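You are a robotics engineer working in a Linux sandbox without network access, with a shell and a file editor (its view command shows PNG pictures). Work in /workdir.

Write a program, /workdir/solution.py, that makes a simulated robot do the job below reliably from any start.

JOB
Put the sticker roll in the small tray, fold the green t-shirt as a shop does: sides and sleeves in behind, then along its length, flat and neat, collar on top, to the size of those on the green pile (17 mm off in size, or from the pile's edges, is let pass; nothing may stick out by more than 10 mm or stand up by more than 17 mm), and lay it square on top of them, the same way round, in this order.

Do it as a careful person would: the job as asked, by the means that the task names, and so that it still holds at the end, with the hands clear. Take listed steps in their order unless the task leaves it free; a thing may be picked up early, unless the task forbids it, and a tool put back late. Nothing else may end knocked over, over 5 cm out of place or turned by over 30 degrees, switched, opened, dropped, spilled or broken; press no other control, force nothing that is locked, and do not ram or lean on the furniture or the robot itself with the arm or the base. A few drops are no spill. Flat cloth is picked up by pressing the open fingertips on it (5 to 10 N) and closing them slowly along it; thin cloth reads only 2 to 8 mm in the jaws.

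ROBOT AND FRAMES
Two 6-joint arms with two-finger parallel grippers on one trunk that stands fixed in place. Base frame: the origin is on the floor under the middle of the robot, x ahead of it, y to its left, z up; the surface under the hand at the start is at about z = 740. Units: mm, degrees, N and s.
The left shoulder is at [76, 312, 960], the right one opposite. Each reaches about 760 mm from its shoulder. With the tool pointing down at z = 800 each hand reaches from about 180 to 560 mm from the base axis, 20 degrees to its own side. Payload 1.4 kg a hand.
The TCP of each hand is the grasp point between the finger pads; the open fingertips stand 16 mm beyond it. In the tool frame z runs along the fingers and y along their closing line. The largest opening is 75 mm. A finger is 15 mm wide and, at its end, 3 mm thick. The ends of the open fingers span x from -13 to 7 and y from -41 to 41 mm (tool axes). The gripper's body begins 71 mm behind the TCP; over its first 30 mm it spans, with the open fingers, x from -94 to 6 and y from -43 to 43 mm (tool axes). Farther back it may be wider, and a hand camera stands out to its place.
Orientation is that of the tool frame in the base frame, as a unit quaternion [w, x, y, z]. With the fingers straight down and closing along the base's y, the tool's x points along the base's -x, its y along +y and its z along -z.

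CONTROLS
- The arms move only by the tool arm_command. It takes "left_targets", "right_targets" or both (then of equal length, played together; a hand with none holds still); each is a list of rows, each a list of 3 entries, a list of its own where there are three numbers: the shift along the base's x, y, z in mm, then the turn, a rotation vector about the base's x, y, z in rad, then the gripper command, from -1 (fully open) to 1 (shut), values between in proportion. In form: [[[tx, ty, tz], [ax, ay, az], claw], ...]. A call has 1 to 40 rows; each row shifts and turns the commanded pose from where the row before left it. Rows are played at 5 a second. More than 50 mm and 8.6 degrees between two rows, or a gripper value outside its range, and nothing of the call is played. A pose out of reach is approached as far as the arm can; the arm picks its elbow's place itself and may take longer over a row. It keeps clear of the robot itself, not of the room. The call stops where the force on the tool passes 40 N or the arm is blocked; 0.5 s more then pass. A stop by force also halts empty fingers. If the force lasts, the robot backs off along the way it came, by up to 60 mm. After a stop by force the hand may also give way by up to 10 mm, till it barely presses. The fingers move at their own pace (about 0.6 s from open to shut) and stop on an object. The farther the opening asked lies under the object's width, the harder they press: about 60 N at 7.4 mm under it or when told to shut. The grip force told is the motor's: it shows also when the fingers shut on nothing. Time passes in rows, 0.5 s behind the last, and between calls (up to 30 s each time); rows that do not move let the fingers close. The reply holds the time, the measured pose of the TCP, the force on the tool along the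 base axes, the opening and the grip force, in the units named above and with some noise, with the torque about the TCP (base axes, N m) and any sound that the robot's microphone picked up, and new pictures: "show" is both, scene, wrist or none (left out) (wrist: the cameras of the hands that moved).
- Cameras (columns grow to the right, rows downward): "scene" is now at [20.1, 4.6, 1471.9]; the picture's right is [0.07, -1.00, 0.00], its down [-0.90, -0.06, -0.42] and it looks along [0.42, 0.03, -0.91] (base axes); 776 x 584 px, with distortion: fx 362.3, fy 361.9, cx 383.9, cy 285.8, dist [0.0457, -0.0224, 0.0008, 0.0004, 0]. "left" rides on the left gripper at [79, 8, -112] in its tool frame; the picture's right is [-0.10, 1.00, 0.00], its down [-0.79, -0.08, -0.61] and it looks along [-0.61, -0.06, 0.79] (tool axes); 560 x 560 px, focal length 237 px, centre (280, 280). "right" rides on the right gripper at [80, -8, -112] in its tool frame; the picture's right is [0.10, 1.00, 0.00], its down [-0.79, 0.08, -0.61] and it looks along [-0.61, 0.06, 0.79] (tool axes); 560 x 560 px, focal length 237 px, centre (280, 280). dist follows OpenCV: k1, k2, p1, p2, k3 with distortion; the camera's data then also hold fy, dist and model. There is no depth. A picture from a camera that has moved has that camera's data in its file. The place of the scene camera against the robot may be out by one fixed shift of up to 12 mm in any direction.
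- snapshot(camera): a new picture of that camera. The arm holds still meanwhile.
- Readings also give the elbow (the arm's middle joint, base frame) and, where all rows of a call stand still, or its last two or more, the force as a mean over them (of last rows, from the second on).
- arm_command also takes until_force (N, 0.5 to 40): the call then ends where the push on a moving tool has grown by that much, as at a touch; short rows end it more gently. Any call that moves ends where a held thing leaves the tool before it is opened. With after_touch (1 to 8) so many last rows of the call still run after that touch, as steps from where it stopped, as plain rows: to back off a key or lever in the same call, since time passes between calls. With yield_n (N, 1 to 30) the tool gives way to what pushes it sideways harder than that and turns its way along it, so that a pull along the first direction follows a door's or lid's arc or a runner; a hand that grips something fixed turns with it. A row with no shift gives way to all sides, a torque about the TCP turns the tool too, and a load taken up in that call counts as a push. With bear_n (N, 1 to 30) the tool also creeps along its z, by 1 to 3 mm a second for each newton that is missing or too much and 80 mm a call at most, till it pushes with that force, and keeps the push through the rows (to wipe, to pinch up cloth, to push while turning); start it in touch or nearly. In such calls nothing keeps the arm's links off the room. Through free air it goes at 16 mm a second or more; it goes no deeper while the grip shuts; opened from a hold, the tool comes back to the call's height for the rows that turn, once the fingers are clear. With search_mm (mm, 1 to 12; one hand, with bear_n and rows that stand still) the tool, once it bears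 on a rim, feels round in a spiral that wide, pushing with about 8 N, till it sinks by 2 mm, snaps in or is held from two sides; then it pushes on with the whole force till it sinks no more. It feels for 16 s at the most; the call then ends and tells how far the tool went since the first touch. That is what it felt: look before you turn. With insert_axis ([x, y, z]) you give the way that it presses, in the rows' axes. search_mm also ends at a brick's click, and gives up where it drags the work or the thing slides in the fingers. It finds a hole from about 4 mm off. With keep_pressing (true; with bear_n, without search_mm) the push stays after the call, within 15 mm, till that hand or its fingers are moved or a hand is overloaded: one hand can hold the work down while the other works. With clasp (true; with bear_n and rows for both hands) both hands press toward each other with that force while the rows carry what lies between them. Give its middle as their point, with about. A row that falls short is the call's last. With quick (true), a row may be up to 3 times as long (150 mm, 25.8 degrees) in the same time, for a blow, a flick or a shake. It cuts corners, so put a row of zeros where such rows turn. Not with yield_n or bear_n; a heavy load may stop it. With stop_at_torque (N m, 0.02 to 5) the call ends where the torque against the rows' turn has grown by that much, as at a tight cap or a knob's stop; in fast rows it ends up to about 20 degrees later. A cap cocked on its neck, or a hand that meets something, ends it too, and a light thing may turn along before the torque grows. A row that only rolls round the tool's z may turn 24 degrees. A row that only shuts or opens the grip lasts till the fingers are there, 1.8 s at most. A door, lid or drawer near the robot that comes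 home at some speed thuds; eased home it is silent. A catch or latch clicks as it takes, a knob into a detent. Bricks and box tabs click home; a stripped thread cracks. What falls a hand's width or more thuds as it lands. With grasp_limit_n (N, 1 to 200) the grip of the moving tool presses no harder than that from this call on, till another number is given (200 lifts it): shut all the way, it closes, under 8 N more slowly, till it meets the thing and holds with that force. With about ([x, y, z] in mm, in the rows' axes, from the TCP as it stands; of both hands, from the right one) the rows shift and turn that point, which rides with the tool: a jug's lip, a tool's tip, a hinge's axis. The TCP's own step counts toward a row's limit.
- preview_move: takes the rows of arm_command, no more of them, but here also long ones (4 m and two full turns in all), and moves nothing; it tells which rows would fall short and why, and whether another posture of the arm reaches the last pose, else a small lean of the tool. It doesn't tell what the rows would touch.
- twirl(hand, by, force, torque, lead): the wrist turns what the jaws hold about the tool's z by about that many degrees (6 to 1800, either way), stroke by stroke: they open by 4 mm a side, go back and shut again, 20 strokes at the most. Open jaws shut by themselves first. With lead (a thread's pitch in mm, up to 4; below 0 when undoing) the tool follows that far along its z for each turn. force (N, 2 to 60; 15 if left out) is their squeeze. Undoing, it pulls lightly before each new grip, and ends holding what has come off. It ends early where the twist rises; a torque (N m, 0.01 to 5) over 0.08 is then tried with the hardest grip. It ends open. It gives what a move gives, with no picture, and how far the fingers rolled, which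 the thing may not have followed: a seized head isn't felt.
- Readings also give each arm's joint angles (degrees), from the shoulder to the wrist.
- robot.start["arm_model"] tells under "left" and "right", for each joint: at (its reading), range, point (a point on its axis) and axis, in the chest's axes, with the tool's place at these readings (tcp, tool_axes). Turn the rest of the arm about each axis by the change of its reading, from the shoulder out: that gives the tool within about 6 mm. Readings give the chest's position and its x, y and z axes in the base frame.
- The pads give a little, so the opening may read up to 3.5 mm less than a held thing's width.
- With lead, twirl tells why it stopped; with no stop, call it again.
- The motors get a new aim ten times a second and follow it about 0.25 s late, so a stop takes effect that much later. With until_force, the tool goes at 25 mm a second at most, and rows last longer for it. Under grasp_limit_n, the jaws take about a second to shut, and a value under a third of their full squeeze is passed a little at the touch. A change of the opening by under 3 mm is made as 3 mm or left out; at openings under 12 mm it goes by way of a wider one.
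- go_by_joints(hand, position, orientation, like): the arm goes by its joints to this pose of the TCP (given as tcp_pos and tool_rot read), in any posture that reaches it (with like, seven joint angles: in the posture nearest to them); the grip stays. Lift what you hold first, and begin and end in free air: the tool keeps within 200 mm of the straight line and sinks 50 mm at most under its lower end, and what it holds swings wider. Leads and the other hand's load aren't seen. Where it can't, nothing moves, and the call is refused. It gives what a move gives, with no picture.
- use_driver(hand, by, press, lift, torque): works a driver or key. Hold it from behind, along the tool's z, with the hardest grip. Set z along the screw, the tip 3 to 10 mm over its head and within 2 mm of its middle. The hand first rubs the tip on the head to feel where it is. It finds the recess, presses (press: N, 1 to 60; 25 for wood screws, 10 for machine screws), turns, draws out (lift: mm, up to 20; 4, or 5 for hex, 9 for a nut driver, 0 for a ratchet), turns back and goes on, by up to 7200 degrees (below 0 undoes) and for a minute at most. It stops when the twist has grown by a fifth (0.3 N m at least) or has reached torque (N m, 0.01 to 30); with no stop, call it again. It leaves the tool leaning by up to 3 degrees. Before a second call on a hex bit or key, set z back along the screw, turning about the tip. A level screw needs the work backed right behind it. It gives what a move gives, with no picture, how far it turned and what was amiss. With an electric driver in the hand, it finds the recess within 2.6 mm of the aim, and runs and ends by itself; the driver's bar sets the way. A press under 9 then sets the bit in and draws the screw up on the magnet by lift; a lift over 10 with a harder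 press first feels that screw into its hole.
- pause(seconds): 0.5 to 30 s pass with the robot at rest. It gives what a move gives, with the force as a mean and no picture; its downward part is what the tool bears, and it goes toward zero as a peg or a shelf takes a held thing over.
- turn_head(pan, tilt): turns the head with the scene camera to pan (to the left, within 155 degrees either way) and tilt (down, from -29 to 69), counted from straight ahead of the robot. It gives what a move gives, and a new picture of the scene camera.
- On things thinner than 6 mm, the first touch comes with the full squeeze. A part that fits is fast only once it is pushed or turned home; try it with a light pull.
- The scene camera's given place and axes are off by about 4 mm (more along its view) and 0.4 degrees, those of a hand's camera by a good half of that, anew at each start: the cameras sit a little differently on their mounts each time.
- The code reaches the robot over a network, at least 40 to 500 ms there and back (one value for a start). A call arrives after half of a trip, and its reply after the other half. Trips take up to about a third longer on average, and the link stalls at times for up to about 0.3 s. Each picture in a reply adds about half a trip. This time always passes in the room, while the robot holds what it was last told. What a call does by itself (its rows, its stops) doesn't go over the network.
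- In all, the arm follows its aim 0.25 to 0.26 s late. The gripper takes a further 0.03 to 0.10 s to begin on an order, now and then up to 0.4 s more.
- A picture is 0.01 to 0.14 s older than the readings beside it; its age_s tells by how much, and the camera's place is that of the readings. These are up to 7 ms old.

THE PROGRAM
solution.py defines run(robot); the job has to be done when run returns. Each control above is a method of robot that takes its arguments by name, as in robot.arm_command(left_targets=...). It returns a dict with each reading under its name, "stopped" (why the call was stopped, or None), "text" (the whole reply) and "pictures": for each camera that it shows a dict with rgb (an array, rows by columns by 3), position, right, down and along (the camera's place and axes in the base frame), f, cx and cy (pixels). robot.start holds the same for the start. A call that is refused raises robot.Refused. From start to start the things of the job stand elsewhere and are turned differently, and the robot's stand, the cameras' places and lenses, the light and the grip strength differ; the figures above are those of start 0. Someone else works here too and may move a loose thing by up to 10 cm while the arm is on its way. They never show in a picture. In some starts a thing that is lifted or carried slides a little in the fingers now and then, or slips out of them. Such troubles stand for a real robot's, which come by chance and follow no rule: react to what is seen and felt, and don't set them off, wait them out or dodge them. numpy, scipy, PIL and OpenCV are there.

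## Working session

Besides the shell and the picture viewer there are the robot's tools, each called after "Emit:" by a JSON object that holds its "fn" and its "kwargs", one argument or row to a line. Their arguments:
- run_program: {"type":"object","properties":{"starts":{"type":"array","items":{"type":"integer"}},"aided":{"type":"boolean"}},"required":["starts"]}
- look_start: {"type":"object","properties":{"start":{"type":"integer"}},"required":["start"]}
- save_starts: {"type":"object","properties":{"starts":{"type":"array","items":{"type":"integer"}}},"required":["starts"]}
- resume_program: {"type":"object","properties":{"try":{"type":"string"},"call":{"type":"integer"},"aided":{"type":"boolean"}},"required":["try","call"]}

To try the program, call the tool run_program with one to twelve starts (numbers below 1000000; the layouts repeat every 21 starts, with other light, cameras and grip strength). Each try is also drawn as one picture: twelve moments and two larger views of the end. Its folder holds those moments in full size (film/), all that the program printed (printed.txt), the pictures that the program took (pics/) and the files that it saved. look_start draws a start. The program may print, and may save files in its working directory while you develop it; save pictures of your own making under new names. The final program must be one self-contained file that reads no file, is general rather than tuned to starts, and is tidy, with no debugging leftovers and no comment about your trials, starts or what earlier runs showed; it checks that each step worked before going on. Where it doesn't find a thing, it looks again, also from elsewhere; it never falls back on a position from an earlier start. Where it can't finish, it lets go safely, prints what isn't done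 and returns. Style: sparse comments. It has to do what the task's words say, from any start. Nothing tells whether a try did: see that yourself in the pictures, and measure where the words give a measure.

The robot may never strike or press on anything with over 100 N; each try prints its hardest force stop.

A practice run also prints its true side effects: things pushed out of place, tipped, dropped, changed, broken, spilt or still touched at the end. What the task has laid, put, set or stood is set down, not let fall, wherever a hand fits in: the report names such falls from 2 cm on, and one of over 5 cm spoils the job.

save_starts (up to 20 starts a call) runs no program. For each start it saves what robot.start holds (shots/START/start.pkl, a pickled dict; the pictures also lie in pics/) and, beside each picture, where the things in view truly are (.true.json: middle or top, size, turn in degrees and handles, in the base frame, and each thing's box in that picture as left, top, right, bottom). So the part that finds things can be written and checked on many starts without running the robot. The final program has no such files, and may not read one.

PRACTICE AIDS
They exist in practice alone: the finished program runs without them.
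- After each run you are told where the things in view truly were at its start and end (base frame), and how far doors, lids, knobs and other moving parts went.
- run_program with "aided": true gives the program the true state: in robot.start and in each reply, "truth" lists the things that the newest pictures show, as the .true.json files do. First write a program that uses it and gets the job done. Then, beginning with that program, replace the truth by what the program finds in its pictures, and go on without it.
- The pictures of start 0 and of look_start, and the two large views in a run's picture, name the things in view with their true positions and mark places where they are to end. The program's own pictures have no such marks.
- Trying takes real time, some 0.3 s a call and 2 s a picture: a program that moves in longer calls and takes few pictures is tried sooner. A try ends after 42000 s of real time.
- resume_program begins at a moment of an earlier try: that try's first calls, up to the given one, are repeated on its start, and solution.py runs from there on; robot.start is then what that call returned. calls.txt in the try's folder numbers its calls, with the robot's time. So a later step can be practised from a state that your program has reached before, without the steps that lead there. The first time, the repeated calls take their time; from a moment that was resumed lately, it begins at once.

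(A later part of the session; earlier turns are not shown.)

Emit:
{"fn": "run_program", "kwargs": {
  "starts": [0,1,2,3,4,5,6,7,8,10,12,13],
  "aided": true
}}

```text
start 0: the program ran to its end; ended at 141 s after 52 calls; force stops 0; side effects: none; picture: runs/009_start0/film.png
truly, at the start (base frame, mm): sticker roll middle [529.0, 326.0, 754.0], turned 89.0 degrees; green t-shirt middle [449.0, 51.0, 742.0], its own corners (two of the hem, then the upper outer ends) [[615.0, 283.0, 742.0], [282.0, 283.0, 742.0], [196.0, -63.0, 743.0], [701.0, -63.0, 743.0]], the middle of its top edge [448.0, -151.0, 742.0], 100% lying open; folded green t-shirt middle [395.0, -293.0, 771.0], turned -88.0 degrees; folded green t-shirt middle [396.0, -287.0, 750.0], turned -91.0 degrees; small tray middle [611.0, -279.0, 751.0], turned 167.0 degrees
truly, at the end (base frame, mm): sticker roll middle [529.0, 326.0, 754.0], turned 89.0 degrees; prize dish top [611.0, -279.0, 744.0], turned 167.0 degrees; green t-shirt middle [379.0, -268.0, 810.0], its own corners (two of the hem, then the upper outer ends) [[445.0, -194.0, 759.0], [358.0, -308.0, 783.0], [383.0, -247.0, 782.0], [430.0, -238.0, 828.0]], the middle of its top edge [416.0, -195.0, 772.0], 19% lying open; folded green t-shirt middle [396.0, -294.0, 771.0], turned -87.0 degrees; folded green t-shirt middle [396.0, -287.0, 750.0], turned -90.0 degrees

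start 1: the program ran to its end; ended at 115 s after 51 calls; force stops 0; side effects: none; picture: runs/009_start1/film.png
truly, at the start (base frame, mm): sticker roll middle [339.0, 261.0, 754.0], turned 170.0 degrees; prize dish top [627.0, -376.0, 744.0], turned -180.0 degrees; green t-shirt middle [427.0, -12.0, 742.0], its own corners (two of the hem, then the upper outer ends) [[577.0, 231.0, 742.0], [245.0, 208.0, 742.0], [184.0, -144.0, 743.0], [687.0, -109.0, 743.0]], the middle of its top edge [442.0, -214.0, 742.0], 100% lying open; folded green t-shirt middle [424.0, -375.0, 771.0], turned -83.0 degrees; folded green t-shirt middle [424.0, -367.0, 750.0], turned -86.0 degrees; small tray middle [627.0, -376.0, 751.0], turned -180.0 degrees
truly, at the end (base frame, mm): sticker roll middle [340.0, 262.0, 754.0], turned 169.0 degrees; prize dish top [627.0, -376.0, 744.0], turned -180.0 degrees; green t-shirt middle [416.0, 28.0, 760.0], its own corners (two of the hem, then the upper outer ends) [[473.0, 134.0, 742.0], [341.0, 114.0, 743.0], [448.0, 3.0, 741.0], [440.0, 8.0, 746.0]], the middle of its top edge [433.0, -95.0, 742.0], 33% lying open; folded green t-shirt middle [424.0, -375.0, 771.0], turned -83.0 degrees; folded green t-shirt middle [424.0, -367.0, 750.0], turned -86.0 degrees

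start 2: the program ran to its end; ended at 109 s after 51 calls; force stops 0; side effects: none; picture: runs/009_start2/film.png
truly, at the start (base frame, mm): sticker roll middle [323.0, 312.0, 754.0], turned 46.0 degrees; prize dish top [631.0, -318.0, 744.0], turned -166.0 degrees; green t-shirt middle [405.0, 5.0, 742.0], its own corners (two of the hem, then the upper outer ends) [[525.0, 264.0, 742.0], [198.0, 202.0, 742.0], [179.0, -155.0, 743.0], [675.0, -60.0, 743.0]], the middle of its top edge [443.0, -194.0, 742.0], 100% lying open; folded green t-shirt middle [423.0, -343.0, 771.0], turned -85.0 degrees; folded green t-shirt middle [421.0, -342.0, 750.0], turned -88.0 degrees
truly, at the end (base frame, mm): sticker roll middle [323.0, 312.0, 754.0], turned 46.0 degrees; prize dish top [631.0, -318.0, 744.0], turned -166.0 degrees; green t-shirt middle [381.0, -164.0, 761.0], its own corners (two of the hem, then the upper outer ends) [[421.0, -63.0, 744.0], [310.0, -55.0, 741.0], [374.0, -80.0, 742.0], [478.0, -129.0, 764.0]], the middle of its top edge [401.0, -166.0, 742.0], 29% lying open; folded green t-shirt middle [423.0, -343.0, 771.0], turned -85.0 degrees; folded green t-shirt middle [421.0, -342.0, 750.0], turned -88.0 degrees

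start 3: the program ran to its end; ended at 76 s after 33 calls; force stops 0; side effects: none; picture: runs/009_start3/film.png
truly, at the start (base frame, mm): sticker roll middle [402.0, 421.0, 754.0], turned 55.0 degrees; prize dish top [621.0, -303.0, 744.0], turned 170.0 degrees; green t-shirt middle [415.0, 85.0, 742.0], its own corners (two of the hem, then the upper outer ends) [[553.0, 335.0, 742.0], [222.0, 295.0, 742.0], [178.0, -59.0, 743.0], [679.0, 1.0, 743.0]], the middle of its top edge [439.0, -116.0, 742.0], 100% lying open; folded green t-shirt middle [406.0, -259.0, 771.0], turned -86.0 degrees; folded green t-shirt middle [405.0, -256.0, 750.0], turned -89.0 degrees; small tray middle [621.0, -303.0, 751.0], turned 170.0 degrees
truly, at the end (base frame, mm): sticker roll middle [402.0, 421.0, 754.0], turned 55.0 degrees; prize dish top [621.0, -303.0, 744.0], turned 170.0 degrees; green t-shirt middle [402.0, 80.0, 750.0], its own corners (two of the hem, then the upper outer ends) [[400.0, 308.0, 742.0], [328.0, 300.0, 742.0], [438.0, -24.0, 741.0], [444.0, -41.0, 746.0]], the middle of its top edge [443.0, -118.0, 742.0], 42% lying open; folded green t-shirt middle [406.0, -259.0, 771.0], turned -86.0 degrees; folded green t-shirt middle [405.0, -256.0, 750.0], turned -89.0 degrees
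failed ['b'] the shirt's print does not show

start 4: the program ran to its end; ended at 110 s after 51 calls; force stops 0; side effects: none; picture: runs/009_start4/film.png
truly, at the start (base frame, mm): sticker roll middle [425.0, 365.0, 754.0], turned 29.0 degrees; prize dish top [601.0, -327.0, 744.0], turned 173.0 degrees; green t-shirt middle [439.0, 47.0, 742.0], its own corners (two of the hem, then the upper outer ends) [[610.0, 276.0, 742.0], [277.0, 282.0, 742.0], [185.0, -63.0, 743.0], [690.0, -72.0, 743.0]], the middle of its top edge [436.0, -156.0, 742.0], 100% lying open; folded green t-shirt middle [386.0, -316.0, 771.0], turned -77.0 degrees; folded green t-shirt middle [384.0, -309.0, 750.0], turned -80.0 degrees; small tray middle [601.0, -327.0, 751.0], turned 173.0 degrees
truly, at the end (base frame, mm): sticker roll middle [425.0, 365.0, 754.0], turned 29.0 degrees; prize dish top [601.0, -327.0, 744.0], turned 173.0 degrees; green t-shirt middle [425.0, -2.0, 770.0], its own corners (two of the hem, then the upper outer ends) [[499.0, 71.0, 742.0], [317.0, 10.0, 743.0], [412.0, 41.0, 741.0], [423.0, 17.0, 745.0]], the middle of its top edge [429.0, -4.0, 742.0], 20% lying open; folded green t-shirt middle [386.0, -316.0, 771.0], turned -77.0 degrees; folded green t-shirt middle [384.0, -309.0, 750.0], turned -80.0 degrees

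start 5: the program ran to its end; ended at 150 s after 52 calls; force stops 0; side effects: none; picture: runs/009_start5/film.png
truly, at the start (base frame, mm): sticker roll middle [315.0, 269.0, 754.0], turned -128.0 degrees; prize dish top [649.0, -321.0, 744.0], turned -179.0 degrees; green t-shirt middle [435.0, 8.0, 742.0], its own corners (two of the hem, then the upper outer ends) [[566.0, 261.0, 742.0], [237.0, 214.0, 742.0], [201.0, -141.0, 743.0], [701.0, -70.0, 743.0]], the middle of its top edge [463.0, -193.0, 742.0], 100% lying open; folded green t-shirt middle [443.0, -347.0, 771.0], turned -85.0 degrees; folded green t-shirt middle [441.0, -345.0, 750.0], turned -88.0 degrees; small tray middle [649.0, -321.0, 751.0], turned -179.0 degrees
truly, at the end (base frame, mm): sticker roll middle [312.0, 279.0, 754.0], turned -135.0 degrees; prize dish top [649.0, -321.0, 744.0], turned -179.0 degrees; green t-shirt middle [424.0, -361.0, 804.0], its own corners (two of the hem, then the upper outer ends) [[492.0, -245.0, 774.0], [467.0, -359.0, 783.0], [471.0, -355.0, 800.0], [457.0, -328.0, 800.0]], the middle of its top edge [514.0, -348.0, 785.0], 23% lying open; folded green t-shirt middle [443.0, -347.0, 771.0], turned -85.0 degrees; folded green t-shirt middle [441.0, -345.0, 750.0], turned -88.0 degrees

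start 6: the program ran to its end; ended at 100 s after 40 calls; force stops 0; side effects: prize tee is still touched; picture: runs/009_start6/film.png
truly, at the start (base frame, mm): sticker roll middle [437.0, 368.0, 754.0], turned -34.0 degrees; prize dish top [658.0, -340.0, 744.0], turned -178.0 degrees; green t-shirt middle [444.0, 15.0, 742.0], its own corners (two of the hem, then the upper outer ends) [[584.0, 264.0, 742.0], [253.0, 228.0, 742.0], [206.0, -126.0, 743.0], [707.0, -71.0, 743.0]], the middle of its top edge [466.0, -186.0, 742.0], 100% lying open; folded green t-shirt middle [451.0, -349.0, 771.0], turned -84.0 degrees; folded green t-shirt middle [451.0, -344.0, 750.0], turned -86.0 degrees
truly, at the end (base frame, mm): sticker roll middle [437.0, 368.0, 754.0], turned -34.0 degrees; green t-shirt middle [421.0, 44.0, 748.0], its own corners (two of the hem, then the upper outer ends) [[414.0, 262.0, 742.0], [336.0, 261.0, 741.0], [350.0, -65.0, 741.0], [467.0, -84.0, 741.0]], the middle of its top edge [458.0, -146.0, 742.0], 54% lying open; folded green t-shirt middle [451.0, -344.0, 750.0], turned -86.0 degrees; folded green t-shirt middle [451.0, -349.0, 771.0], turned -84.0 degrees
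failed ['c'] missed

start 7: the program ran to its end; ended at 134 s after 52 calls; force stops 0; side effects: none; picture: runs/009_start7/film.png
truly, at the start (base frame, mm): sticker roll middle [441.0, 458.0, 754.0], turned 69.0 degrees; prize dish top [636.0, -193.0, 744.0], turned -175.0 degrees; green t-shirt middle [416.0, 119.0, 742.0], its own corners (two of the hem, then the upper outer ends) [[547.0, 372.0, 742.0], [217.0, 324.0, 742.0], [183.0, -31.0, 743.0], [682.0, 42.0, 743.0]], the middle of its top edge [445.0, -82.0, 742.0], 100% lying open; folded green t-shirt middle [423.0, -240.0, 771.0], turned -70.0 degrees; folded green t-shirt middle [421.0, -232.0, 750.0], turned -72.0 degrees; small tray middle [636.0, -193.0, 751.0], turned -175.0 degrees
truly, at the end (base frame, mm): sticker roll middle [441.0, 458.0, 754.0], turned 69.0 degrees; prize dish top [636.0, -193.0, 744.0], turned -175.0 degrees; green t-shirt middle [405.0, -222.0, 801.0], its own corners (two of the hem, then the upper outer ends) [[433.0, -136.0, 768.0], [455.0, -254.0, 783.0], [451.0, -187.0, 786.0], [433.0, -152.0, 793.0]], the middle of its top edge [522.0, -201.0, 785.0], 25% lying open; folded green t-shirt middle [423.0, -240.0, 771.0], turned -70.0 degrees; folded green t-shirt middle [421.0, -232.0, 750.0], turned -72.0 degrees

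start 8: the program ran to its end; ended at 107 s after 52 calls; force stops 0; side effects: none; picture: runs/009_start8/film.png
truly, at the start (base frame, mm): sticker roll middle [394.0, 363.0, 754.0], turned -121.0 degrees; prize dish top [657.0, -303.0, 744.0], turned -180.0 degrees; green t-shirt middle [455.0, 59.0, 742.0], its own corners (two of the hem, then the upper outer ends) [[603.0, 303.0, 742.0], [271.0, 277.0, 742.0], [212.0, -75.0, 743.0], [715.0, -36.0, 743.0]], the middle of its top edge [470.0, -143.0, 742.0], 100% lying open; folded green t-shirt middle [450.0, -291.0, 771.0], turned -91.0 degrees; folded green t-shirt middle [448.0, -290.0, 750.0], turned -94.0 degrees; small tray middle [657.0, -303.0, 751.0], turned -180.0 degrees
truly, at the end (base frame, mm): sticker roll middle [394.0, 363.0, 754.0], turned -121.0 degrees; prize dish top [657.0, -303.0, 744.0], turned -180.0 degrees; green t-shirt middle [435.0, 35.0, 761.0], its own corners (two of the hem, then the upper outer ends) [[465.0, 175.0, 742.0], [353.0, 165.0, 742.0], [479.0, 18.0, 741.0], [451.0, 29.0, 745.0]], the middle of its top edge [459.0, -62.0, 742.0], 33% lying open; folded green t-shirt middle [450.0, -291.0, 771.0], turned -91.0 degrees; folded green t-shirt middle [448.0, -290.0, 750.0], turned -94.0 degrees; small tray middle [657.0, -303.0, 751.0], turned -180.0 degrees

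start 10: the program ran to its end; ended at 109 s after 51 calls; force stops 0; side effects: none; picture: runs/009_start10/film.png
truly, at the start (base frame, mm): sticker roll middle [374.0, 333.0, 754.0], turned -78.0 degrees; prize dish top [632.0, -282.0, 744.0], turned -170.0 degrees; green t-shirt middle [417.0, 49.0, 742.0], its own corners (two of the hem, then the upper outer ends) [[546.0, 304.0, 742.0], [217.0, 252.0, 742.0], [186.0, -104.0, 743.0], [685.0, -25.0, 743.0]], the middle of its top edge [449.0, -151.0, 742.0], 100% lying open; folded green t-shirt middle [428.0, -297.0, 771.0], turned -84.0 degrees; folded green t-shirt middle [426.0, -295.0, 750.0], turned -87.0 degrees; small tray middle [632.0, -282.0, 751.0], turned -170.0 degrees
truly, at the end (base frame, mm): sticker roll middle [374.0, 333.0, 754.0], turned -78.0 degrees; prize dish top [632.0, -282.0, 744.0], turned -170.0 degrees; green t-shirt middle [397.0, 8.0, 760.0], its own corners (two of the hem, then the upper outer ends) [[434.0, 152.0, 742.0], [309.0, 114.0, 742.0], [434.0, 21.0, 741.0], [358.0, -4.0, 744.0]], the middle of its top edge [403.0, -90.0, 742.0], 31% lying open; folded green t-shirt middle [428.0, -297.0, 771.0], turned -84.0 degrees; folded green t-shirt middle [426.0, -295.0, 750.0], turned -87.0 degrees

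start 12: the program ran to its end; ended at 127 s after 52 calls; force stops 0; side effects: none; picture: runs/009_start12/film.png
truly, at the start (base frame, mm): sticker roll middle [368.0, 304.0, 754.0], turned 178.0 degrees; prize dish top [658.0, -322.0, 744.0], turned -177.0 degrees; green t-shirt middle [437.0, 29.0, 742.0], its own corners (two of the hem, then the upper outer ends) [[572.0, 281.0, 742.0], [242.0, 238.0, 742.0], [202.0, -117.0, 743.0], [702.0, -52.0, 743.0]], the middle of its top edge [463.0, -172.0, 742.0], 100% lying open; folded green t-shirt middle [448.0, -333.0, 771.0], turned -85.0 degrees; folded green t-shirt middle [446.0, -330.0, 750.0], turned -87.0 degrees
truly, at the end (base frame, mm): sticker roll middle [368.0, 304.0, 754.0], turned 178.0 degrees; prize dish top [658.0, -322.0, 744.0], turned -177.0 degrees; green t-shirt middle [402.0, -181.0, 770.0], its own corners (two of the hem, then the upper outer ends) [[426.0, -108.0, 742.0], [319.0, -105.0, 742.0], [381.0, -115.0, 747.0], [450.0, -173.0, 744.0]], the middle of its top edge [437.0, -123.0, 742.0], 21% lying open; folded green t-shirt middle [448.0, -333.0, 771.0], turned -85.0 degrees; folded green t-shirt middle [446.0, -330.0, 750.0], turned -87.0 degrees

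start 13: the program ran to its end; ended at 65 s after 24 calls; force stops 0; side effects: prize tee is still touched; picture: runs/009_start13/film.png
truly, at the start (base frame, mm): sticker roll middle [349.0, 299.0, 754.0], turned -109.0 degrees; green t-shirt middle [421.0, 31.0, 742.0], its own corners (two of the hem, then the upper outer ends) [[559.0, 281.0, 742.0], [228.0, 241.0, 742.0], [184.0, -113.0, 743.0], [686.0, -53.0, 743.0]], the middle of its top edge [446.0, -171.0, 742.0], 100% lying open; folded green t-shirt middle [437.0, -323.0, 771.0], turned -86.0 degrees; folded green t-shirt middle [435.0, -319.0, 750.0], turned -89.0 degrees; small tray middle [639.0, -322.0, 751.0], turned -177.0 degrees
truly, at the end (base frame, mm): sticker roll middle [349.0, 299.0, 754.0], turned -109.0 degrees; green t-shirt middle [444.0, 37.0, 745.0], its own corners (two of the hem, then the upper outer ends) [[523.0, 284.0, 751.0], [335.0, 249.0, 742.0], [426.0, -79.0, 741.0], [658.0, -57.0, 743.0]], the middle of its top edge [460.0, -161.0, 742.0], 75% lying open; small tray middle [639.0, -322.0, 751.0], turned -177.0 degrees; folded green t-shirt middle [435.0, -319.0, 750.0], turned -89.0 degrees; folded green t-shirt middle [437.0, -323.0, 771.0], turned -86.0 degrees
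failed ['b'] missed
```

```bash
cd /workdir && cat > sm.sh <<'EOF'
#!/bin/bash
# sm.sh NNN pattern
for d in $(ls -d runs/$1_start* | sort -V); do echo "== ${d##*start}"; grep -E "$2" $d/log.txt | sed -E 's/np.float64//g; s/, /,/g; s/\.0\b//g' | cut -c1-${3:-230}; done
EOF
chmod +x sm.sh; ./sm.sh 009 '^(PINCH|STRIP)|out of reach|lack'; sed -n '/^length fold/,$p' runs/009_start4/log.txt | cut -c1-200
```

```text
== 0
PINCH a [('left',[-0,-0,-2],3.4),('right',[1,0,-4],4.2)]
STRIP one at [451,67] -79 [[-130,130],[-129,130],[-131,130],[-130,195],[-123,164]] spot [325,-37] len 441 own [[13,125],[3,-75],[346,6],[354,203]] neck [431,-47] top 765
PINCH b [('left',[2,-1,2],2.7),('right',[7,2,8],3.8)]
 t76.2 w856 n10 L [374,249,833] F[-2,0,1] w2.3 R [457,-92,822] F[-7,-2,-1] w3.8  ['left hand out of reach,approached as far as the arm can: row 6 (row 6: joint 4 at its end (1 is at the shoulder); short by 14 mm and 2 degrees)']
 t78.3 w881 n11 L [409,257,796] F[-2,0,1] w2.3 R [495,-85,784] F[-4,-1,0] w3.8  ['left hand out of reach,approached as far as the arm can: row 6 (row 6: joint 4 at its end (1 is at the shoulder); short by 12 mm and 0 degrees)']
 t82 w916 n3 L [411,258,800] F[3,-1,-1] w30.4 R [498,-91,800] F[8,3,-1] w29.6  ['left hand out of reach,approached as far as the arm can: row 2 (row 2: joint 4 at its end (1 is at the shoulder); short by 18 mm and 1 degrees)']
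 t83.7 w917 n2 L [412,258,832] F[4,-1,-1] w30.4 R [455,-113,868] F[4,1,0] w29.6  ['left hand out of reach,approached as far as the arm can: row 2 (row 2: joint 4 at its end (1 is at the shoulder); short by 32 mm and 2 degrees)']
STRIP strip at [408,44] -78 [[-65,66],[-76,72],[-85,87],[-84,104],[-77,112]] spot [329,-11] len 447 own [[11,11],[21,-7],[340,60],[352,33]] neck [440,4] top 784
 t93.4 w926 n20 L [470,82,822] F[-5,4,-1] w50.5 R [338,40,814] F[-2,-4,-1] w49.8  ['left hand out of reach,approached as far as the arm can: row 20 (row 20: the arm would meet the other arm; short by 8 mm and 2 degrees)']
 t96.8 w931 n3 L [475,69,770] F[-1,0,1] w50.5 R [341,39,762] F[-1,-2,0] w49.8  ["right hand out of reach,approached as far as the arm can: row 2 (row 2: the arm would meet the robot's body; short by 3 mm and 0 degrees)"]
PINCH c [('left',[2,-1,-3],4.2),('right',[2,5,-7],2.7)]
 t112.5 w1208 n4 L [480,68,740] F[3,-3,9] w4.2 R [355,63,732] F[-1,-2,9] w2.7  ["right hand out of reach,approached as far as the arm can: row 1 (row 1: the arm would meet the robot's body; short by 9 mm and 1 degrees)"]
  lack 0.11183363007169334 {'left': array([ 474.67615997,  74.20509577,1008.        ]),'right': array([ 341.11077713,  46.01034016,1008.        ])}
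 t114.2 w1236 n15 L [478,68,741] F[5,-4,4] w4.2 R [355,63,732] F[-2,-1,10] w2.7  ["right hand out of reach,approached as far as the arm can: row 1 (row 1: the arm would meet the robot's body; short by 19 mm and 1 degrees)"]
  lack 0.05088496041388879 {'left': array([ 493.89220972,  11.30460645,1008.        ]),'right': array([ 378.26497949, -61.2557089 ,1008.        ])}
 t118.5 w1295 n33 L [481,30,965] F[0,0,0] w4.2 R [362,-71,951] F[1,2,-1] w2.3  ['left hand out of reach,approached as far as the arm can: row 13 (row 13: joint 4 at its end (1 is at the shoulder); short by 11 mm and 1 degrees)']
 t126.8 w1421 n8 L [368,-207,862] F[-1,4,0] w4.2 R [375,-366,868] F[3,-3,2] w2.3  ['left hand out of reach,approached as far as the arm can: row 4 (row 4: the arm is stretched; short by 8 mm and 2 degrees)']
 t129.6 w1466 n9 L [307,-202,794] F[2,4,-2] w4.2 R [311,-365,804] F[-1,-6,2] w2.3  ['left hand out of reach,approached as far as the arm can: row 9 (row 9: the arm would meet the other arm; short by 11 mm and 1 degrees)']
 t134.9 w1521 n1 L [299,-210,853] F[3,1,-2] w35 R [273,-357,859] F[-3,-3,-1] w35  ["left hand out of reach,approached as far as the arm can: row 1 (row 1: the arm can't take that pose from this posture; short by 11 mm and 0 degre"
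== 1
PINCH a [('left',[-1,-0,3],4.1),('right',[1,-0,-4],4.1)]
STRIP one at [446,59] -79 [[-123,123],[-126,127],[-127,125],[-126,176],[-125,144]] spot [329,-33] len 444 own [[6,120],[22,-86],[357,8],[370,179]] neck [439,-38] top 775
PINCH b [('left',[3,-1,-1],3.7),('right',[4,0,-7],4.1)]
 t68.8 w840 n11 L [369,245,825] F[-5,-1,0] w3.7 R [441,-106,827] F[-8,-1,0] w3.7  ['right hand out of reach,approached as far as the arm can: row 6 (row 6: joint 4 at its end (1 is at the shoulder); short by 4 mm and 1 degrees)']
 t70.9 w877 n10 L [413,251,779] F[-4,-1,0] w3.7 R [492,-98,773] F[-8,-2,1] w3.7  ['left hand out of reach,approached as far as the arm can: row 7 (row 7: joint 4 at its end (1 is at the shoulder); short by 12 mm and 0 degrees)']
STRIP strip at [409,47] -81 [[-87,87],[-90,90],[-93,93],[-93,101],[-90,109]] spot [330,4] len 442 own [[4,38],[23,-52],[353,52],[351,12]] neck [437,0] top 782
 t83.1 w947 n20 L [463,113,828] F[-3,3,1] w49.6 R [323,3,825] F[0,-2,-1] w50  ['left hand out of reach,approached as far as the arm can: row 19 (row 19: the arm would meet the other arm; short by 10 mm and 3 degrees)','right hand 
PINCH c [('left',[8,-4,2],4.4),('right',[6,2,14],6.7)]
  lack 0.11420190108501771 {'left': array([ 486.75528011,  76.25654716,1008.        ]),'right': array([ 339.25316408,  52.18742515,1008.        ])}
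 t102 w1338 n14 L [476,76,816] F[-1,1,-1] w4.4 R [327,41,798] F[0,-1,0] w6.7  ['right hand out of reach,approached as far as the arm can: row 4 (row 4: the arm would meet the other arm; short by 14 mm and 0 degrees)']
  lack 0.06597209903519996 {'left': array([ 5.09666077e+02,-3.25800071e-01, 1.00800000e+03]),'right': array([ 381.76446558, -77.63928369,1008.        ])}
 t103.8 w1363 n33 L [493,53,878] F[0,-1,-1] w4.1 R [346,8,866] F[2,3,0] w6.3  ['right hand out of reach,approached as far as the arm can: row 4 (row 4: the arm would meet the other arm; short by 6 mm and 1 degrees)']
 t104.9 w1377 n32 L [490,42,881] F[-1,2,-2] w4.1 R [347,6,867] F[2,3,-1] w6.3  ['right hand out of reach,approached as far as the arm can: row 1 (row 1: the arm would meet the other arm; short by 15 mm and 3 degrees)']
  lack 0.09550241689180439 {'left': array([ 330.3661361 ,-298.81328914, 812.96      ]),'right': array([ 348.07399409,-447.21352039, 812.96      ])}
 t106 w1392 n30 L [490,35,883] F[7,-4,1] w4.1 R [345,-3,867] F[1,4,0] w6.3  ['left hand out of reach,approached as far as the arm can: row 1 (row 1: the arm would meet the other arm; short by 8 mm and 2 degrees)','right hand out o
  lack 0.1513519180453926 {'left': array([ 312.57236627,-300.93653078, 796.        ]),'right': array([ 330.28022426,-449.33676202, 796.        ])}
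 t106.8 w1404 n38 L [488,31,883] F[3,-2,1] w4.1 R [344,-14,866] F[3,4,0] w6.3  ['left hand out of reach,approached as far as the arm can: row 1 (row 1: the arm would meet the other arm; short by 5 mm and 1 degrees)']
 t110 w1441 n3 L [492,26,896] F[-3,2,-4] w35.1 R [344,-8,873] F[0,1,0] w35.1  ['right hand out of reach,approached as far as the arm can: row 1 (row 1: the arm would meet the other arm; short by 11 mm and 0 degrees)']
== 2
PINCH a [('left',[-1,-1,3],3.8),('right',[5,4,-7],3.8)]
STRIP one at [442,50] -80 [[-131,129],[-122,123],[-117,116],[-112,173],[-107,173]] spot [333,-22] len 444 own [[14,121],[5,-89],[333,-94],[367,178]] neck [431,-41] top 769
PINCH b [('left',[2,-0,2],2.5),('right',[4,2,11],1.7)]
STRIP strip at [412,45] -80 [[-91,91],[-84,84],[-83,98],[-81,193],[-80,131]] spot [331,7] len 443 own [[14,32],[2,-48],[330,-64],[332,188]] neck [430,-21] top 771
 t80.4 w800 n5 L [484,89,805] F[-7,5,0] w50.4 R [347,48,796] F[-4,-5,0] w50  ['left hand out of reach,approached as far as the arm can: row 4 (row 4: the arm would meet the other arm; short by 11 mm and 2 degrees)']
PINCH c [('left',[-3,-2,-6],10.9),('right',[3,3,8],11.4)]
  lack 0.025352610964674227 {'left': array([485.74088901, 77.06008201,880.        ]),'right': array([344.59424123, 52.38202382,880.        ])}
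  lack 0.11624336482246633 {'left': array([ 485.74088901,  77.06008201,1008.        ]),'right': array([ 344.59424123,  52.38202382,1008.        ])}
 t93.1 w1024 n13 L [486,76,843] F[4,-3,0] w4.4 R [343,51,831] F[-1,-3,-2] w6.2  ['right hand out of reach,approached as far as the arm can: row 4 (row 4: the arm would meet the other arm; short by 12 mm and 0 degrees)']
  lack 0.0625399567435494 {'left': array([ 510.61564515,   3.18837346,1008.        ]),'right': array([ 388.02400162, -70.99162162,1008.        ])}
 t94.5 w1054 n32 L [488,66,873] F[4,-3,0] w4.4 R [348,43,860] F[0,1,0] w6.1  ['right hand out of reach,approached as far as the arm can: row 2 (row 2: the arm would meet the other arm; short by 14 mm and 1 degrees)']
  lack 0.00907654044644346 {'left': array([ 434.75482255,-140.75626536, 920.09589146]),'right': array([ 309.50690239,-169.10345211, 880.48088564])}
== 3
PINCH a [('left',[0,-0,3],4),('right',[5,3,-3],4)]
 t28 w320 n11 L [421,285,888] F[-3,0,-1] w4 R [454,-72,891] F[3,2,1] w4  ['right hand out of reach,approached as far as the arm can: row 8 (row 8: joint 4 at its end (1 is at the shoulder); short by 15 mm and 1 degrees)']
STRIP one at [438,93] -80 [[-121,121],[-118,118],[-115,115],[-114,185],[-112,158]] spot [327,-26] len 443 own [[0,127],[1,-75],[339,-21],[348,201]] neck [427,-26] top 766
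 t48.6 w473 n3 L [472,295,766] F[-1,1,1] w49.9 R [531,-41,765] F[-1,0,2] w49.9  ["right hand out of reach,approached as far as the arm can: row 2 (row 2: the arm can't take that pose from this posture; short by 4 mm and 1 degre"]
PINCH b [('left',[4,-0,-0],4),('right',[0,3,-4],4)]
 t66.8 w799 n10 L [365,276,837] F[-2,0,-1] w4 R [422,-67,840] F[-4,0,0] w4  ['right hand out of reach,approached as far as the arm can: row 5 (row 5: joint 4 at its end (1 is at the shoulder); short by 9 mm and 1 degrees)']
 t68.4 w829 n11 L [395,280,806] F[-1,-1,0] w4 R [464,-57,799] F[-6,-1,0] w4  ['left hand out of reach,approached as far as the arm can: row 5 (row 5: joint 4 at its end (1 is at the shoulder); short by 12 mm and 0 degrees)']
 t71.2 w857 n3 L [395,283,822] F[-1,0,0] w30.1 R [459,-65,800] F[2,1,-1] w29.8  ['left hand out of reach,approached as far as the arm can: row 2 (row 2: joint 4 at its end (1 is at the shoulder); short by 11 mm and 0 degrees)','ri
 t72.5 w858 n2 L [396,283,839] F[5,-1,0] w30.1 R [420,-88,865] F[-1,0,0] w29.8  ['left hand out of reach,approached as far as the arm can: row 2 (row 2: joint 4 at its end (1 is at the shoulder); short by 22 mm and 1 degrees)']
== 4
PINCH a [('left',[-1,-1,-2],3.5),('right',[2,1,-5],4.3)]
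STRIP one at [448,60] -81 [[-126,132],[-130,130],[-127,127],[-128,189],[-126,176]] spot [327,-33] len 443 own [[6,131],[3,-91],[335,8],[361,201]] neck [431,-45] top 761
PINCH b [('left',[6,-2,-6],4.3),('right',[7,2,7],3.9)]
 t64.7 w756 n10 L [383,246,838] F[-4,0,1] w3.9 R [433,-107,844] F[-5,-1,0] w3.9  ['right hand out of reach,approached as far as the arm can: row 5 (row 5: joint 4 at its end (1 is at the shoulder); short by 7 mm and 1 degrees)']
STRIP strip at [421,51] -80 [[-100,101],[-99,99],[-97,97],[-97,98],[-94,107]] spot [323,5] len 434 own [[2,42],[2,-55],[326,41],[351,3]] neck [425,-2] top 766
 t79.9 w860 n19 L [464,131,823] F[3,-2,0] w64.7 R [333,17,821] F[1,2,0] w64.7 stopped in row 19 (left hand): the arm was blocked (arm near the other arm); the commanded pose is now the measured one ['left hand out of reach,approac
 t80.9 w862 n4 L [473,114,816] F[-6,4,0] w64.7 R [339,35,810] F[-1,-3,0] w64.7  ['left hand out of reach,approached as far as the arm can: row 2 (row 2: the arm would meet the other arm; short by 11 mm and 3 degrees)','right hand 
PINCH c [('left',[9,-2,-4],5.1),('right',[5,7,8],6.2)]
  lack 0.1141214955474652 {'left': array([ 493.96744753,  92.758661  ,1000.5       ]),'right': array([ 353.21577454,  68.33051388,1000.5       ])}
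 t98.1 w1227 n14 L [494,91,907] F[4,-3,-1] w5.1 R [349,63,904] F[0,1,-1] w6.2  ['right hand out of reach,approached as far as the arm can: row 9 (row 9: the arm would meet the other arm; short by 4 mm and 0 degrees)']
  lack 0.06628939937625944 {'left': array([ 503.81694785,  28.84149187,1000.5       ]),'right': array([ 384.10366559, -49.11040274,1000.5       ])}
 t99.1 w1246 n28 L [494,89,914] F[0,0,-3] w5.1 R [351,60,908] F[0,2,1] w6.2  ['right hand out of reach,approached as far as the arm can: row 1 (row 1: the arm would meet the other arm; short by 17 mm and 2 degrees)']
 t100.3 w1267 n30 L [493,73,922] F[2,0,-2] w5.1 R [357,29,915] F[3,4,2] w6.2  ['left hand out of reach,approached as far as the arm can: row 2 (row 2: the arm would meet the other arm; short by 9 mm and 2 degrees)']
  lack 0.13844273269570806 {'left': array([ 295.03655385,-256.4406554 , 812.36      ]),'right': array([ 326.54932113,-395.7773459 , 812.36      ])}
 t101.8 w1290 n28 L [483,36,919] F[4,-2,-1] w5.1 R [356,-23,906] F[0,2,2] w6.2  ['left hand out of reach,approached as far as the arm can: row 3 (row 3: the arm would meet the other arm; short by 8 mm and 2 degrees)']
  lack 0.20891230863352916 {'left': array([ 278.14320982,-260.26130033, 796.        ]),'right': array([ 309.65597711,-399.59799083, 796.        ])}
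 t102.6 w1307 n34 L [479,30,917] F[3,-1,-1] w5.1 R [355,-34,905] F[0,4,2] w6.2  ['left hand out of reach,approached as far as the arm can: row 1 (row 1: the arm would meet the other arm; short by 4 mm and 1 degrees)']
== 5
PINCH a [('left',[-0,-1,1],4.1),('right',[0,1,-4],3.7)]
STRIP one at [449,57] -79 [[-120,122],[-129,126],[-132,128],[-134,191],[-132,172]] spot [328,-40] len 442 own [[-1,116],[7,-83],[341,1],[351,195]] neck [422,-53] top 770
PINCH b [('left',[-1,-0,-0],3.3),('right',[9,3,10],3.7)]
 t78.7 w898 n11 L [369,246,832] F[-6,0,0] w3.3 R [432,-106,832] F[-7,-1,0] w3.7  ['left hand out of reach,approached as far as the arm can: row 6 (row 6: joint 4 at its end (1 is at the shoulder); short by 7 mm and 1 degrees)']
 t80.8 w939 n10 L [408,250,792] F[-4,0,0] w3.3 R [476,-101,782] F[-4,-2,1] w3.7  ['left hand out of reach,approached as far as the arm can: row 6 (row 6: joint 4 at its end (1 is at the shoulder); short by 13 mm and 0 degrees)']
 t84.7 w989 n3 L [411,251,803] F[1,0,-1] w30.3 R [477,-108,801] F[-4,-1,-1] w29.6  ['left hand out of reach,approached as far as the arm can: row 2 (row 2: joint 4 at its end (1 is at the shoulder); short by 10 mm and 0 degrees)']
 t86.7 w991 n2 L [412,252,833] F[-1,0,-1] w30.3 R [436,-127,867] F[2,1,0] w29.6  ['left hand out of reach,approached as far as the arm can: row 2 (row 2: joint 4 at its end (1 is at the shoulder); short by 31 mm and 2 degrees)']
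STRIP strip at [403,40] -82 [[-66,68],[-71,70],[-79,78],[-83,94],[-81,100]] spot [330,14] len 442 own [[-6,42],[3,-36],[331,56],[340,18]] neck [421,6] top 795
PINCH c [('left',[1,-3,0],4.8),('right',[-2,2,-12],5.9)]
 t119.6 w1391 n5 L [438,75,743] F[0,0,-1] w4.8 R [334,39,737] F[1,1,-2] w5.9  ["right hand out of reach,approached as far as the arm can: row 5 (row 5: the arm would meet the robot's body; short by 9 mm and 1 degrees)"]
  lack 0.12717532156334954 {'left': array([ 450.65458536,  65.60995185,1000.5       ]),'right': array([ 348.04512988,  51.47023576,1000.5       ])}
 t122.5 w1437 n15 L [442,71,835] F[2,-2,-2] w4.8 R [338,44,837] F[0,-1,-1] w5.9  ['left hand out of reach,approached as far as the arm can: row 6 (row 6: joint 4 at its end (1 is at the shoulder); short by 7 mm and 0 degrees)']
  lack 0.057654890749631704 {'left': array([ 488.19614121, -16.48788055,1000.5       ]),'right': array([ 398.16095545, -67.69625145,1000.5       ])}
< truncated lines 95-114 >
...houlder); short by 12 mm and 0 degrees)']
STRIP strip at [421,118] -78 [[-82,83],[-85,85],[-86,85],[-92,86],[-97,84]] spot [331,-15] len 437 own [[-6,60],[0,-35],[331,8],[343,-11]] neck [426,-19] top 771
 t88.2 w1013 n15 L [470,163,825] F[-5,2,-1] w64.8 R [360,127,818] F[-3,-4,0] w65.1  ['left hand out of reach,approached as far as the arm can: row 15 (row 15: the arm would meet the other arm; short by 10 mm and 1 degrees)']
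 t89.1 w1014 n3 L [468,164,817] F[-2,0,0] w64.8 R [359,126,801] F[-2,-3,0] w65.1  ['left hand out of reach,approached as far as the arm can: row 1 (row 1: the arm would meet the other arm; short by 11 mm and 1 degrees)']
 t90.7 w1016 n4 L [473,157,799] F[-2,0,1] w64.8 R [367,123,789] F[1,2,1] w65.1  ['left hand out of reach,approached as far as the arm can: row 2 (row 2: the arm would meet the other arm; short by 12 mm and 1 degrees)']
PINCH c [('left',[0,-1,-2],6.3),('right',[1,2,-1],8)]
 t112.2 w1428 n14 L [462,153,800] F[-1,0,-1] w6.1 R [351,113,769] F[2,2,-1] w8  ['right hand out of reach,approached as far as the arm can: row 3 (row 3: the arm would meet the other arm; short by 17 mm and 1 degrees)']
  lack 0.02128627818001405 {'left': array([ 496.01926681,  91.91091105,1000.5       ]),'right': array([ 400.43584128,  21.0014999 ,1000.5       ])}
 t115.7 w1474 n30 L [496,91,1005] F[0,-2,2] w6.1 R [402,19,1010] F[-4,-3,-5] w7.8  ['left hand out of reach,approached as far as the arm can: row 12 (row 12: joint 4 at its end (1 is at the shoulder); short by 9 mm and 1 degrees)'
  lack 0.015539052669282682 {'left': array([ 318.73506423,-217.55523461, 796.        ]),'right': array([ 360.45461649,-329.01740211, 796.        ])}
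 t125 w1618 n3 L [332,-214,809] F[0,0,0] w4.9 R [368,-327,804] F[2,2,-3] w7.3  ["left hand out of reach,approached as far as the arm can: row 2 (row 2: the arm would meet the robot's body; short by 9 mm and 1 degrees)"]
 t127.7 w1649 n3 L [330,-217,809] F[0,-2,0] w35 R [361,-332,818] F[1,0,0] w35.4  ["left hand out of reach,approached as far as the arm can: row 1 (row 1: the arm would meet the robot's body; short by 16 mm and 1 degrees)"]
== 8
PINCH a [('left',[-1,0,-2],4.5),('right',[3,2,-4],3.8)]
STRIP one at [454,70] -81 [[-129,127],[-127,127],[-127,127],[-128,202],[-126,169]] spot [330,-33] len 444 own [[1,129],[7,-89],[345,14],[346,215]] neck [431,-37] top 761
PINCH b [('left',[6,-0,-6],3.1),('right',[5,1,-7],4.2)]
 t67.6 w765 n11 L [392,260,828] F[-4,0,-1] w2.8 R [445,-98,835] F[-6,-1,-1] w3.8  ['right hand out of reach,approached as far as the arm can: row 6 (row 6: joint 4 at its end (1 is at the shoulder); short by 10 mm and 1 degrees)']
 t72.8 w843 n3 L [472,271,749] F[4,-1,-2] w29.7 R [525,-94,764] F[0,0,-2] w30.1  ['left hand out of reach,approached as far as the arm can: row 2 (row 2: joint 4 at its end (1 is at the shoulder); short by 18 mm and 1 degrees)']
STRIP strip at [425,58] -83 [[-94,96],[-97,96],[-98,99],[-94,102],[-94,102]] spot [326,0] len 437 own [[-4,48],[4,-43],[336,53],[341,-20]] neck [426,-1] top 764
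 t83.7 w871 n4 L [488,122,814] F[-2,2,-1] w49.7 R [340,42,810] F[-1,-2,0] w50  ['left hand out of reach,approached as far as the arm can: row 2 (row 2: the arm would meet the other arm; short by 13 mm and 3 degrees)']
PINCH c [('left',[4,-12,-4],5.2),('right',[6,12,4],4.5)]
  lack 0.142793372582247 {'left': array([ 506.70986054,  90.92617059,1008.        ]),'right': array([ 348.01087501,  71.74032194,1008.        ])}
 t96.8 w1119 n15 L [495,92,805] F[2,-1,-2] w5.2 R [335,61,792] F[0,0,-2] w4.2  ['right hand out of reach,approached as far as the arm can: row 4 (row 4: the arm would meet the other arm; short by 12 mm and 0 degrees)']
  lack 0.0720363079082702 {'left': array([ 533.35031607,  25.54038557,1008.        ]),'right': array([ 391.62994471, -48.41095747,1008.        ])}
 t98.3 w1150 n32 L [507,80,854] F[-1,1,-2] w5.2 R [350,44,839] F[1,2,0] w4.2  ['right hand out of reach,approached as far as the arm can: row 3 (row 3: the arm would meet the other arm; short by 13 mm and 1 degrees)']
 t99.4 w1170 n31 L [510,71,864] F[-1,1,-2] w5.2 R [351,31,847] F[0,2,0] w4.2  ['right hand out of reach,approached as far as the arm can: row 1 (row 1: the arm would meet the other arm; short by 3 mm and 1 degrees)']
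 t100.6 w1191 n27 L [508,64,866] F[-1,2,0] w5.2 R [351,26,847] F[2,5,0] w4.2  ['right hand out of reach,approached as far as the arm can: row 1 (row 1: the arm would meet the other arm; short by 16 mm and 3 degrees)']
  lack 0.00824569998863467 {'left': array([501.70463589, 52.58710663,916.33473269]),'right': array([340.4965005 , 24.44329908,893.85986507])}
 t104.5 w1238 n3 L [501,53,902] F[3,-2,2] w35.3 R [346,22,856] F[0,0,-2] w35  ['right hand out of reach,approached as far as the arm can: row 2 (row 2: the arm would meet the other arm; short by 11 mm and 0 degrees)']
 t105.6 w1239 n18 L [499,53,906] F[-3,3,-2] w35.3 R [342,23,861] F[-1,-2,-1] w35 stopped in row 2 (left hand): the arm was blocked (hand on the other arm); the commanded pose is now the measured one ['left hand out of reach,approa
 t106.5 w1240 n18 L [498,51,906] F[-3,1,-1] w35.3 R [340,23,861] F[-1,-2,0] w35 stopped in row 2 (left hand): the arm was blocked (arm near the other arm); the commanded pose is now the measured one ['left hand out of reach,approa
== 10
PINCH a [('left',[-1,0,3],3.5),('right',[1,-1,-3],4.3)]
STRIP one at [446,60] -81 [[-131,131],[-130,129],[-128,128],[-126,199],[-125,171]] spot [329,-30] len 445 own [[7,111],[6,-80],[343,12],[347,208]] neck [432,-39] top 761
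PINCH b [('left',[1,-2,-0],3.8),('right',[4,1,-0],4.1)]
 t66.5 w775 n10 L [367,242,836] F[-4,2,0] w3.8 R [419,-114,852] F[-4,-1,0] w4.1  ['right hand out of reach,approached as far as the arm can: row 5 (row 5: joint 4 at its end (1 is at the shoulder); short by 17 mm and 2 degrees)']
 t72.1 w862 n3 L [450,258,775] F[6,0,-1] w29.7 R [508,-103,760] F[5,1,0] w30  ['right hand out of reach,approached as far as the arm can: row 2 (row 2: joint 4 at its end (1 is at the shoulder); short by 9 mm and 0 degrees)']
STRIP strip at [411,53] -80 [[-90,90],[-90,91],[-90,90],[-92,95],[-93,100]] spot [329,10] len 442 own [[13,51],[7,-34],[341,48],[354,-31]] neck [431,0] top 768
PINCH c [('left',[6,8,24],4.6),('right',[-1,-3,9],4.1)]
  lack 0.11070695974851219 {'left': array([ 481.0942113 ,  86.58397071,1008.        ]),'right': array([ 338.75676548,  62.62667092,1008.        ])}
 t96.2 w1177 n14 L [467,89,847] F[-1,2,-2] w4.3 R [331,58,852] F[0,-2,-1] w4.1  ['right hand out of reach,approached as far as the arm can: row 6 (row 6: the arm would meet the other arm; short by 4 mm and 0 degrees)']
  lack 0.07415673855796001 {'left': array([ 506.68741277,  23.36746657,1008.        ]),'right': array([ 383.27418649, -51.48623259,1008.        ])}
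 t97.3 w1198 n29 L [471,84,859] F[-2,3,-2] w4.3 R [333,58,861] F[-2,0,1] w4.1  ['right hand out of reach,approached as far as the arm can: row 1 (row 1: the arm would meet the other arm; short by 14 mm and 1 degrees)']
 t98.5 w1220 n31 L [471,82,862] F[0,1,-2] w4.3 R [339,42,866] F[3,3,0] w4.1  ['left hand out of reach,approached as far as the arm can: row 1 (row 1: the arm would meet the other arm; short by 10 mm and 3 degrees)']
 t99.6 w1238 n28 L [470,76,865] F[5,-2,-1] w4.3 R [341,25,866] F[3,4,0] w4.1  ['left hand out of reach,approached as far as the arm can: row 1 (row 1: the arm would meet the other arm; short by 7 mm and 2 degrees)']
 t101 w1263 n35 L [463,46,861] F[4,-3,0] w4.3 R [337,-15,858] F[1,5,-1] w4.1  ['left hand out of reach,approached as far as the arm can: row 4 (row 4: the arm would meet the other arm; short by 10 mm and 2 degrees)']
== 12
PINCH a [('left',[-0,-1,3],4.1),('right',[-0,0,-3],4.3)]
STRIP one at [449,59] -81 [[-125,125],[-124,123],[-119,120],[-113,184],[-108,175]] spot [331,-19] len 446 own [[0,127],[-1,-72],[344,0],[351,200]] neck [420,-16] top 775
PINCH b [('left',[0,2,9],2.6),('right',[3,2,-5],3.8)]
 t71 w852 n11 L [437,251,784] F[-6,0,-1] w2.6 R [512,-91,784] F[-5,-1,0] w3.8  ['left hand out of reach,approached as far as the arm can: row 10 (row 10: joint 4 at its end (1 is at the shoulder); short by 17 mm and 0 degrees)']
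 t72.2 w867 n5 L [442,253,775] F[-5,0,0] w2.6 R [524,-89,767] F[0,0,0] w3.8  ['left hand out of reach,approached as far as the arm can: row 2 (row 2: joint 4 at its end (1 is at the shoulder); short by 11 mm and 1 degrees)']
 t75.5 w921 n3 L [441,255,778] F[2,0,-2] w30.4 R [521,-98,785] F[-4,-2,0] w29.9  ['left hand out of reach,approached as far as the arm can: row 2 (row 2: joint 4 at its end (1 is at the shoulder); short by 18 mm and 0 degrees)']
 t77 w927 n3 L [412,259,832] F[2,0,-2] w30.4 R [495,-111,844] F[2,1,1] w29.9  ['left hand out of reach,approached as far as the arm can: row 2 (row 2: joint 4 at its end (1 is at the shoulder); short by 12 mm and 0 degrees)']
STRIP strip at [423,37] -82 [[-73,71],[-86,86],[-94,92],[-86,106],[-82,116]] spot [328,-3] len 436 own [[-3,30],[3,-25],[328,34],[347,20]] neck [410,13] top 782
 t84.7 w935 n14 L [470,111,829] F[1,0,1] w50.5 R [335,8,825] F[-3,-3,1] w49.9  ['left hand out of reach,approached as far as the arm can: row 13 (row 13: the arm would meet the other arm; short by 5 mm and 1 degrees)']
 t85.7 w937 n4 L [471,111,829] F[-7,3,0] w50.5 R [338,21,813] F[-3,-4,0] w49.9  ['left hand out of reach,approached as far as the arm can: row 1 (row 1: the arm would meet the other arm; short by 18 mm and 4 degrees)']
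PINCH c [('left',[5,-0,2],3.5),('right',[4,8,6],6.4)]
  lack 0.03950335202766553 {'left': array([496.5575744, 77.1626456,880.       ]),'right': array([348.0679914 , 55.47737924,880.        ])}
  lack 0.1269705624089994 {'left': array([ 496.5575744,  77.1626456,1008.       ]),'right': array([ 348.0679914 ,  55.47737924,1008.        ])}
  lack 0.0623369176716011 {'left': array([ 524.0001809 ,   4.78316885,1008.        ]),'right': array([ 394.08321172, -70.32334321,1008.        ])}
 t121.6 w1488 n17 L [452,-180,951] F[2,-2,1] w34.5 R [307,-181,859] F[0,1,1] w35.1  ['left hand out of reach,approached as far as the arm can: row 1 (row 1: the arm would meet the other arm; short by 42 mm and 4 degrees)','right h
== 13
PINCH a [('left',[5,-2,1],3),('right',[1,1,-4],2.8)]
STRIP one at [441,53] -80 [[-127,130],[-127,127],[-122,122],[-115,186],[-110,165]] spot [327,-21] len 439 own [[10,129],[12,-71],[351,-39],[363,204]] neck [433,-15] top 770
PINCH b [('left',[2,-1,13],0.7),('right',[3,2,-5],3.2)]
length fold {'left': array([484.83361844,  89.9041287 , 743.        ]), 'right': array([348.02303048,  66.15997633, 743.        ])} 0.2666579753623708 [38, -170]
 t79.9 w860 n19 L [464, 131, 823] F[3, -2, 0] w64.7 R [333, 17, 821] F[1, 2, 0] w64.7 stopped in row 19 (left hand): the arm was blocked (arm near the other arm); the commanded pose is now the measure
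 t80.9 w862 n4 L [473, 114, 816] F[-6, 4, 0] w64.7 R [339, 35, 810] F[-1, -3, 0] w64.7  ['left hand out of reach, approached as far as the arm can: row 2 (row 2: the arm would meet the other arm; shor
  register [10.5  5.7 -6.8] [ 0.8  1.1 -2.6] n 1006 good 0.86
  register [5.6 3.5 2.4] [ 3.5  1.3 -3.8] n 1047 good 0.94
 t82.8 w867 n5 L [483, 92, 766] F[-3, 2, 1] w64.7 R [348, 64, 766] F[-2, -3, 0] w64.7  
  register [  6.9 -45.2 -33.4] [-0.4  7.8 -1.4] n 850 good 0.84
  register [-2.1 -0.1  7.5] [ 3.1  3.2 -3.8] n 917 good 0.77
 t84.0 w876 n1 L [492, 88, 761] F[0, 2, 1] w64.7 R [347, 63, 757] F[-1, -1, 2] w65.1  
 t85.8 w912 n6 L [494, 88, 739] F[0, 0, 2] w64.7 R [353, 73, 751] F[-2, -2, 6] w64.7  
 t93.9 w1127 n12 L [497, 90, 735] F[-3, 1, 12] w5.1 R [365, 87, 750] F[-2, -4, 12] w6.2  
PINCH c [('left', [9.0, -2.0, -4.0], 5.1), ('right', [5.0, 7.0, 8.0], 6.2)]
 t95.4 w1172 n4 L [481, 93, 744] F[-2, 0, -3] w5.1 R [343, 62, 746] F[-1, 0, 1] w6.2  
  lack 0.1141214955474652 {'left': array([ 493.96744753,   92.758661  , 1000.5       ]), 'right': array([ 353.21577454,   68.33051388, 1000.5       ])}
 t98.1 w1227 n14 L [494, 91, 907] F[4, -3, -1] w5.1 R [349, 63, 904] F[0, 1, -1] w6.2  ['right hand out of reach, approached as far as the arm can: row 9 (row 9: the arm would meet the other arm; shor
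TRUTH hang top 933.0 c [418.0, 67.0, 831.0] own [[500, 112, 742], [332, 102, 741], [425, 88, 759], [436, 63, 766]] neck [431.0, -9.0, 742.0] corners [[338, -15], [522, -1], [519, 136], [303, 108]]
  lack 0.06628939937625944 {'left': array([ 503.81694785,   28.84149187, 1000.5       ]), 'right': array([ 384.10366559,  -49.11040274, 1000.5       ])}
 t99.1 w1246 n28 L [494, 89, 914] F[0, 0, -3] w5.1 R [351, 60, 908] F[0, 2, 1] w6.2  ['right hand out of reach, approached as far as the arm can: row 1 (row 1: the arm would meet the other arm; short 
TRUTH over top 940.0 c [420.0, 67.0, 836.0] own [[507, 107, 744], [330, 92, 742], [427, 90, 763], [436, 66, 772]] neck [433.0, -5.0, 742.0] corners [[342, -12], [525, -3], [519, 144], [306, 105]]
 t100.3 w1267 n30 L [493, 73, 922] F[2, 0, -2] w5.1 R [357, 29, 915] F[3, 4, 2] w6.2  ['left hand out of reach, approached as far as the arm can: row 2 (row 2: the arm would meet the other arm; short 
TRUTH half top 947.0 c [422.0, 48.0, 843.0] own [[511, 90, 751], [332, 39, 746], [430, 65, 769], [436, 50, 780]] neck [437.0, 0.0, 742.0] corners [[338, -3], [532, -4], [517, 126], [309, 61]]
  lack 0.13844273269570806 {'left': array([ 295.03655385, -256.4406554 ,  812.36      ]), 'right': array([ 326.54932113, -395.7773459 ,  812.36      ])}
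 t101.8 w1290 n28 L [483, 36, 919] F[4, -2, -1] w5.1 R [356, -23, 906] F[0, 2, 2] w6.2  ['left hand out of reach, approached as far as the arm can: row 3 (row 3: the arm would meet the other arm; shor
  lack 0.20891230863352916 {'left': array([ 278.14320982, -260.26130033,  796.        ]), 'right': array([ 309.65597711, -399.59799083,  796.        ])}
 t102.6 w1307 n34 L [479, 30, 917] F[3, -1, -1] w5.1 R [355, -34, 905] F[0, 4, 2] w6.2  ['left hand out of reach, approached as far as the arm can: row 1 (row 1: the arm would meet the other arm; shor
TRUTH down top 941.0 c [413.0, 3.0, 836.0] own [[492, 53, 745], [322, 5, 742], [420, 26, 764], [423, 13, 776]] neck [429.0, -1.0, 742.0] corners [[329, -46], [518, -36], [497, 91], [306, 11]]
 t103.9 w1327 n2 L [485, 23, 920] F[5, -3, 0] w35.1 R [351, -27, 904] F[-1, 4, 0] w35.1  
 t105.1 w1343 n2 L [472, 36, 966] F[-2, 1, -2] w35.1 R [344, -40, 948] F[1, 1, 0] w35.5  
TRUTH free top 840.0 c [425.0, -2.0, 770.0] own [[499, 71, 742], [317, 10, 743], [412, 41, 741], [423, 17, 745]] neck [429.0, -4.0, 742.0] corners [[380, -88], [517, -25], [509, 93], [295, 15]]
 t109.4 w1348 n18 L [226, 513, 938] F[-2, -4, -1] w35.1 R [232, -520, 935] F[-2, 3, -1] w35.5  
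END top 840.0 corners [[45, 224], [193, 254], [212, 371], [-14, 342]] own [[197, 352], [6, 333], [106, 342], [111, 316]] neck [112, 294] centre [109, 297] size None
RAW {'name': 'green t-shirt', 'centre': [425.0, -2.0, 770.0], 'corners': [[380.0, -88.0, 774.0], [517.0, -25.0, 748.0], [509.0, 93.0, 749.0], [295.0, 14.0, 754.0]], 'top_z': 840.0, 'own_corners': [[49
```

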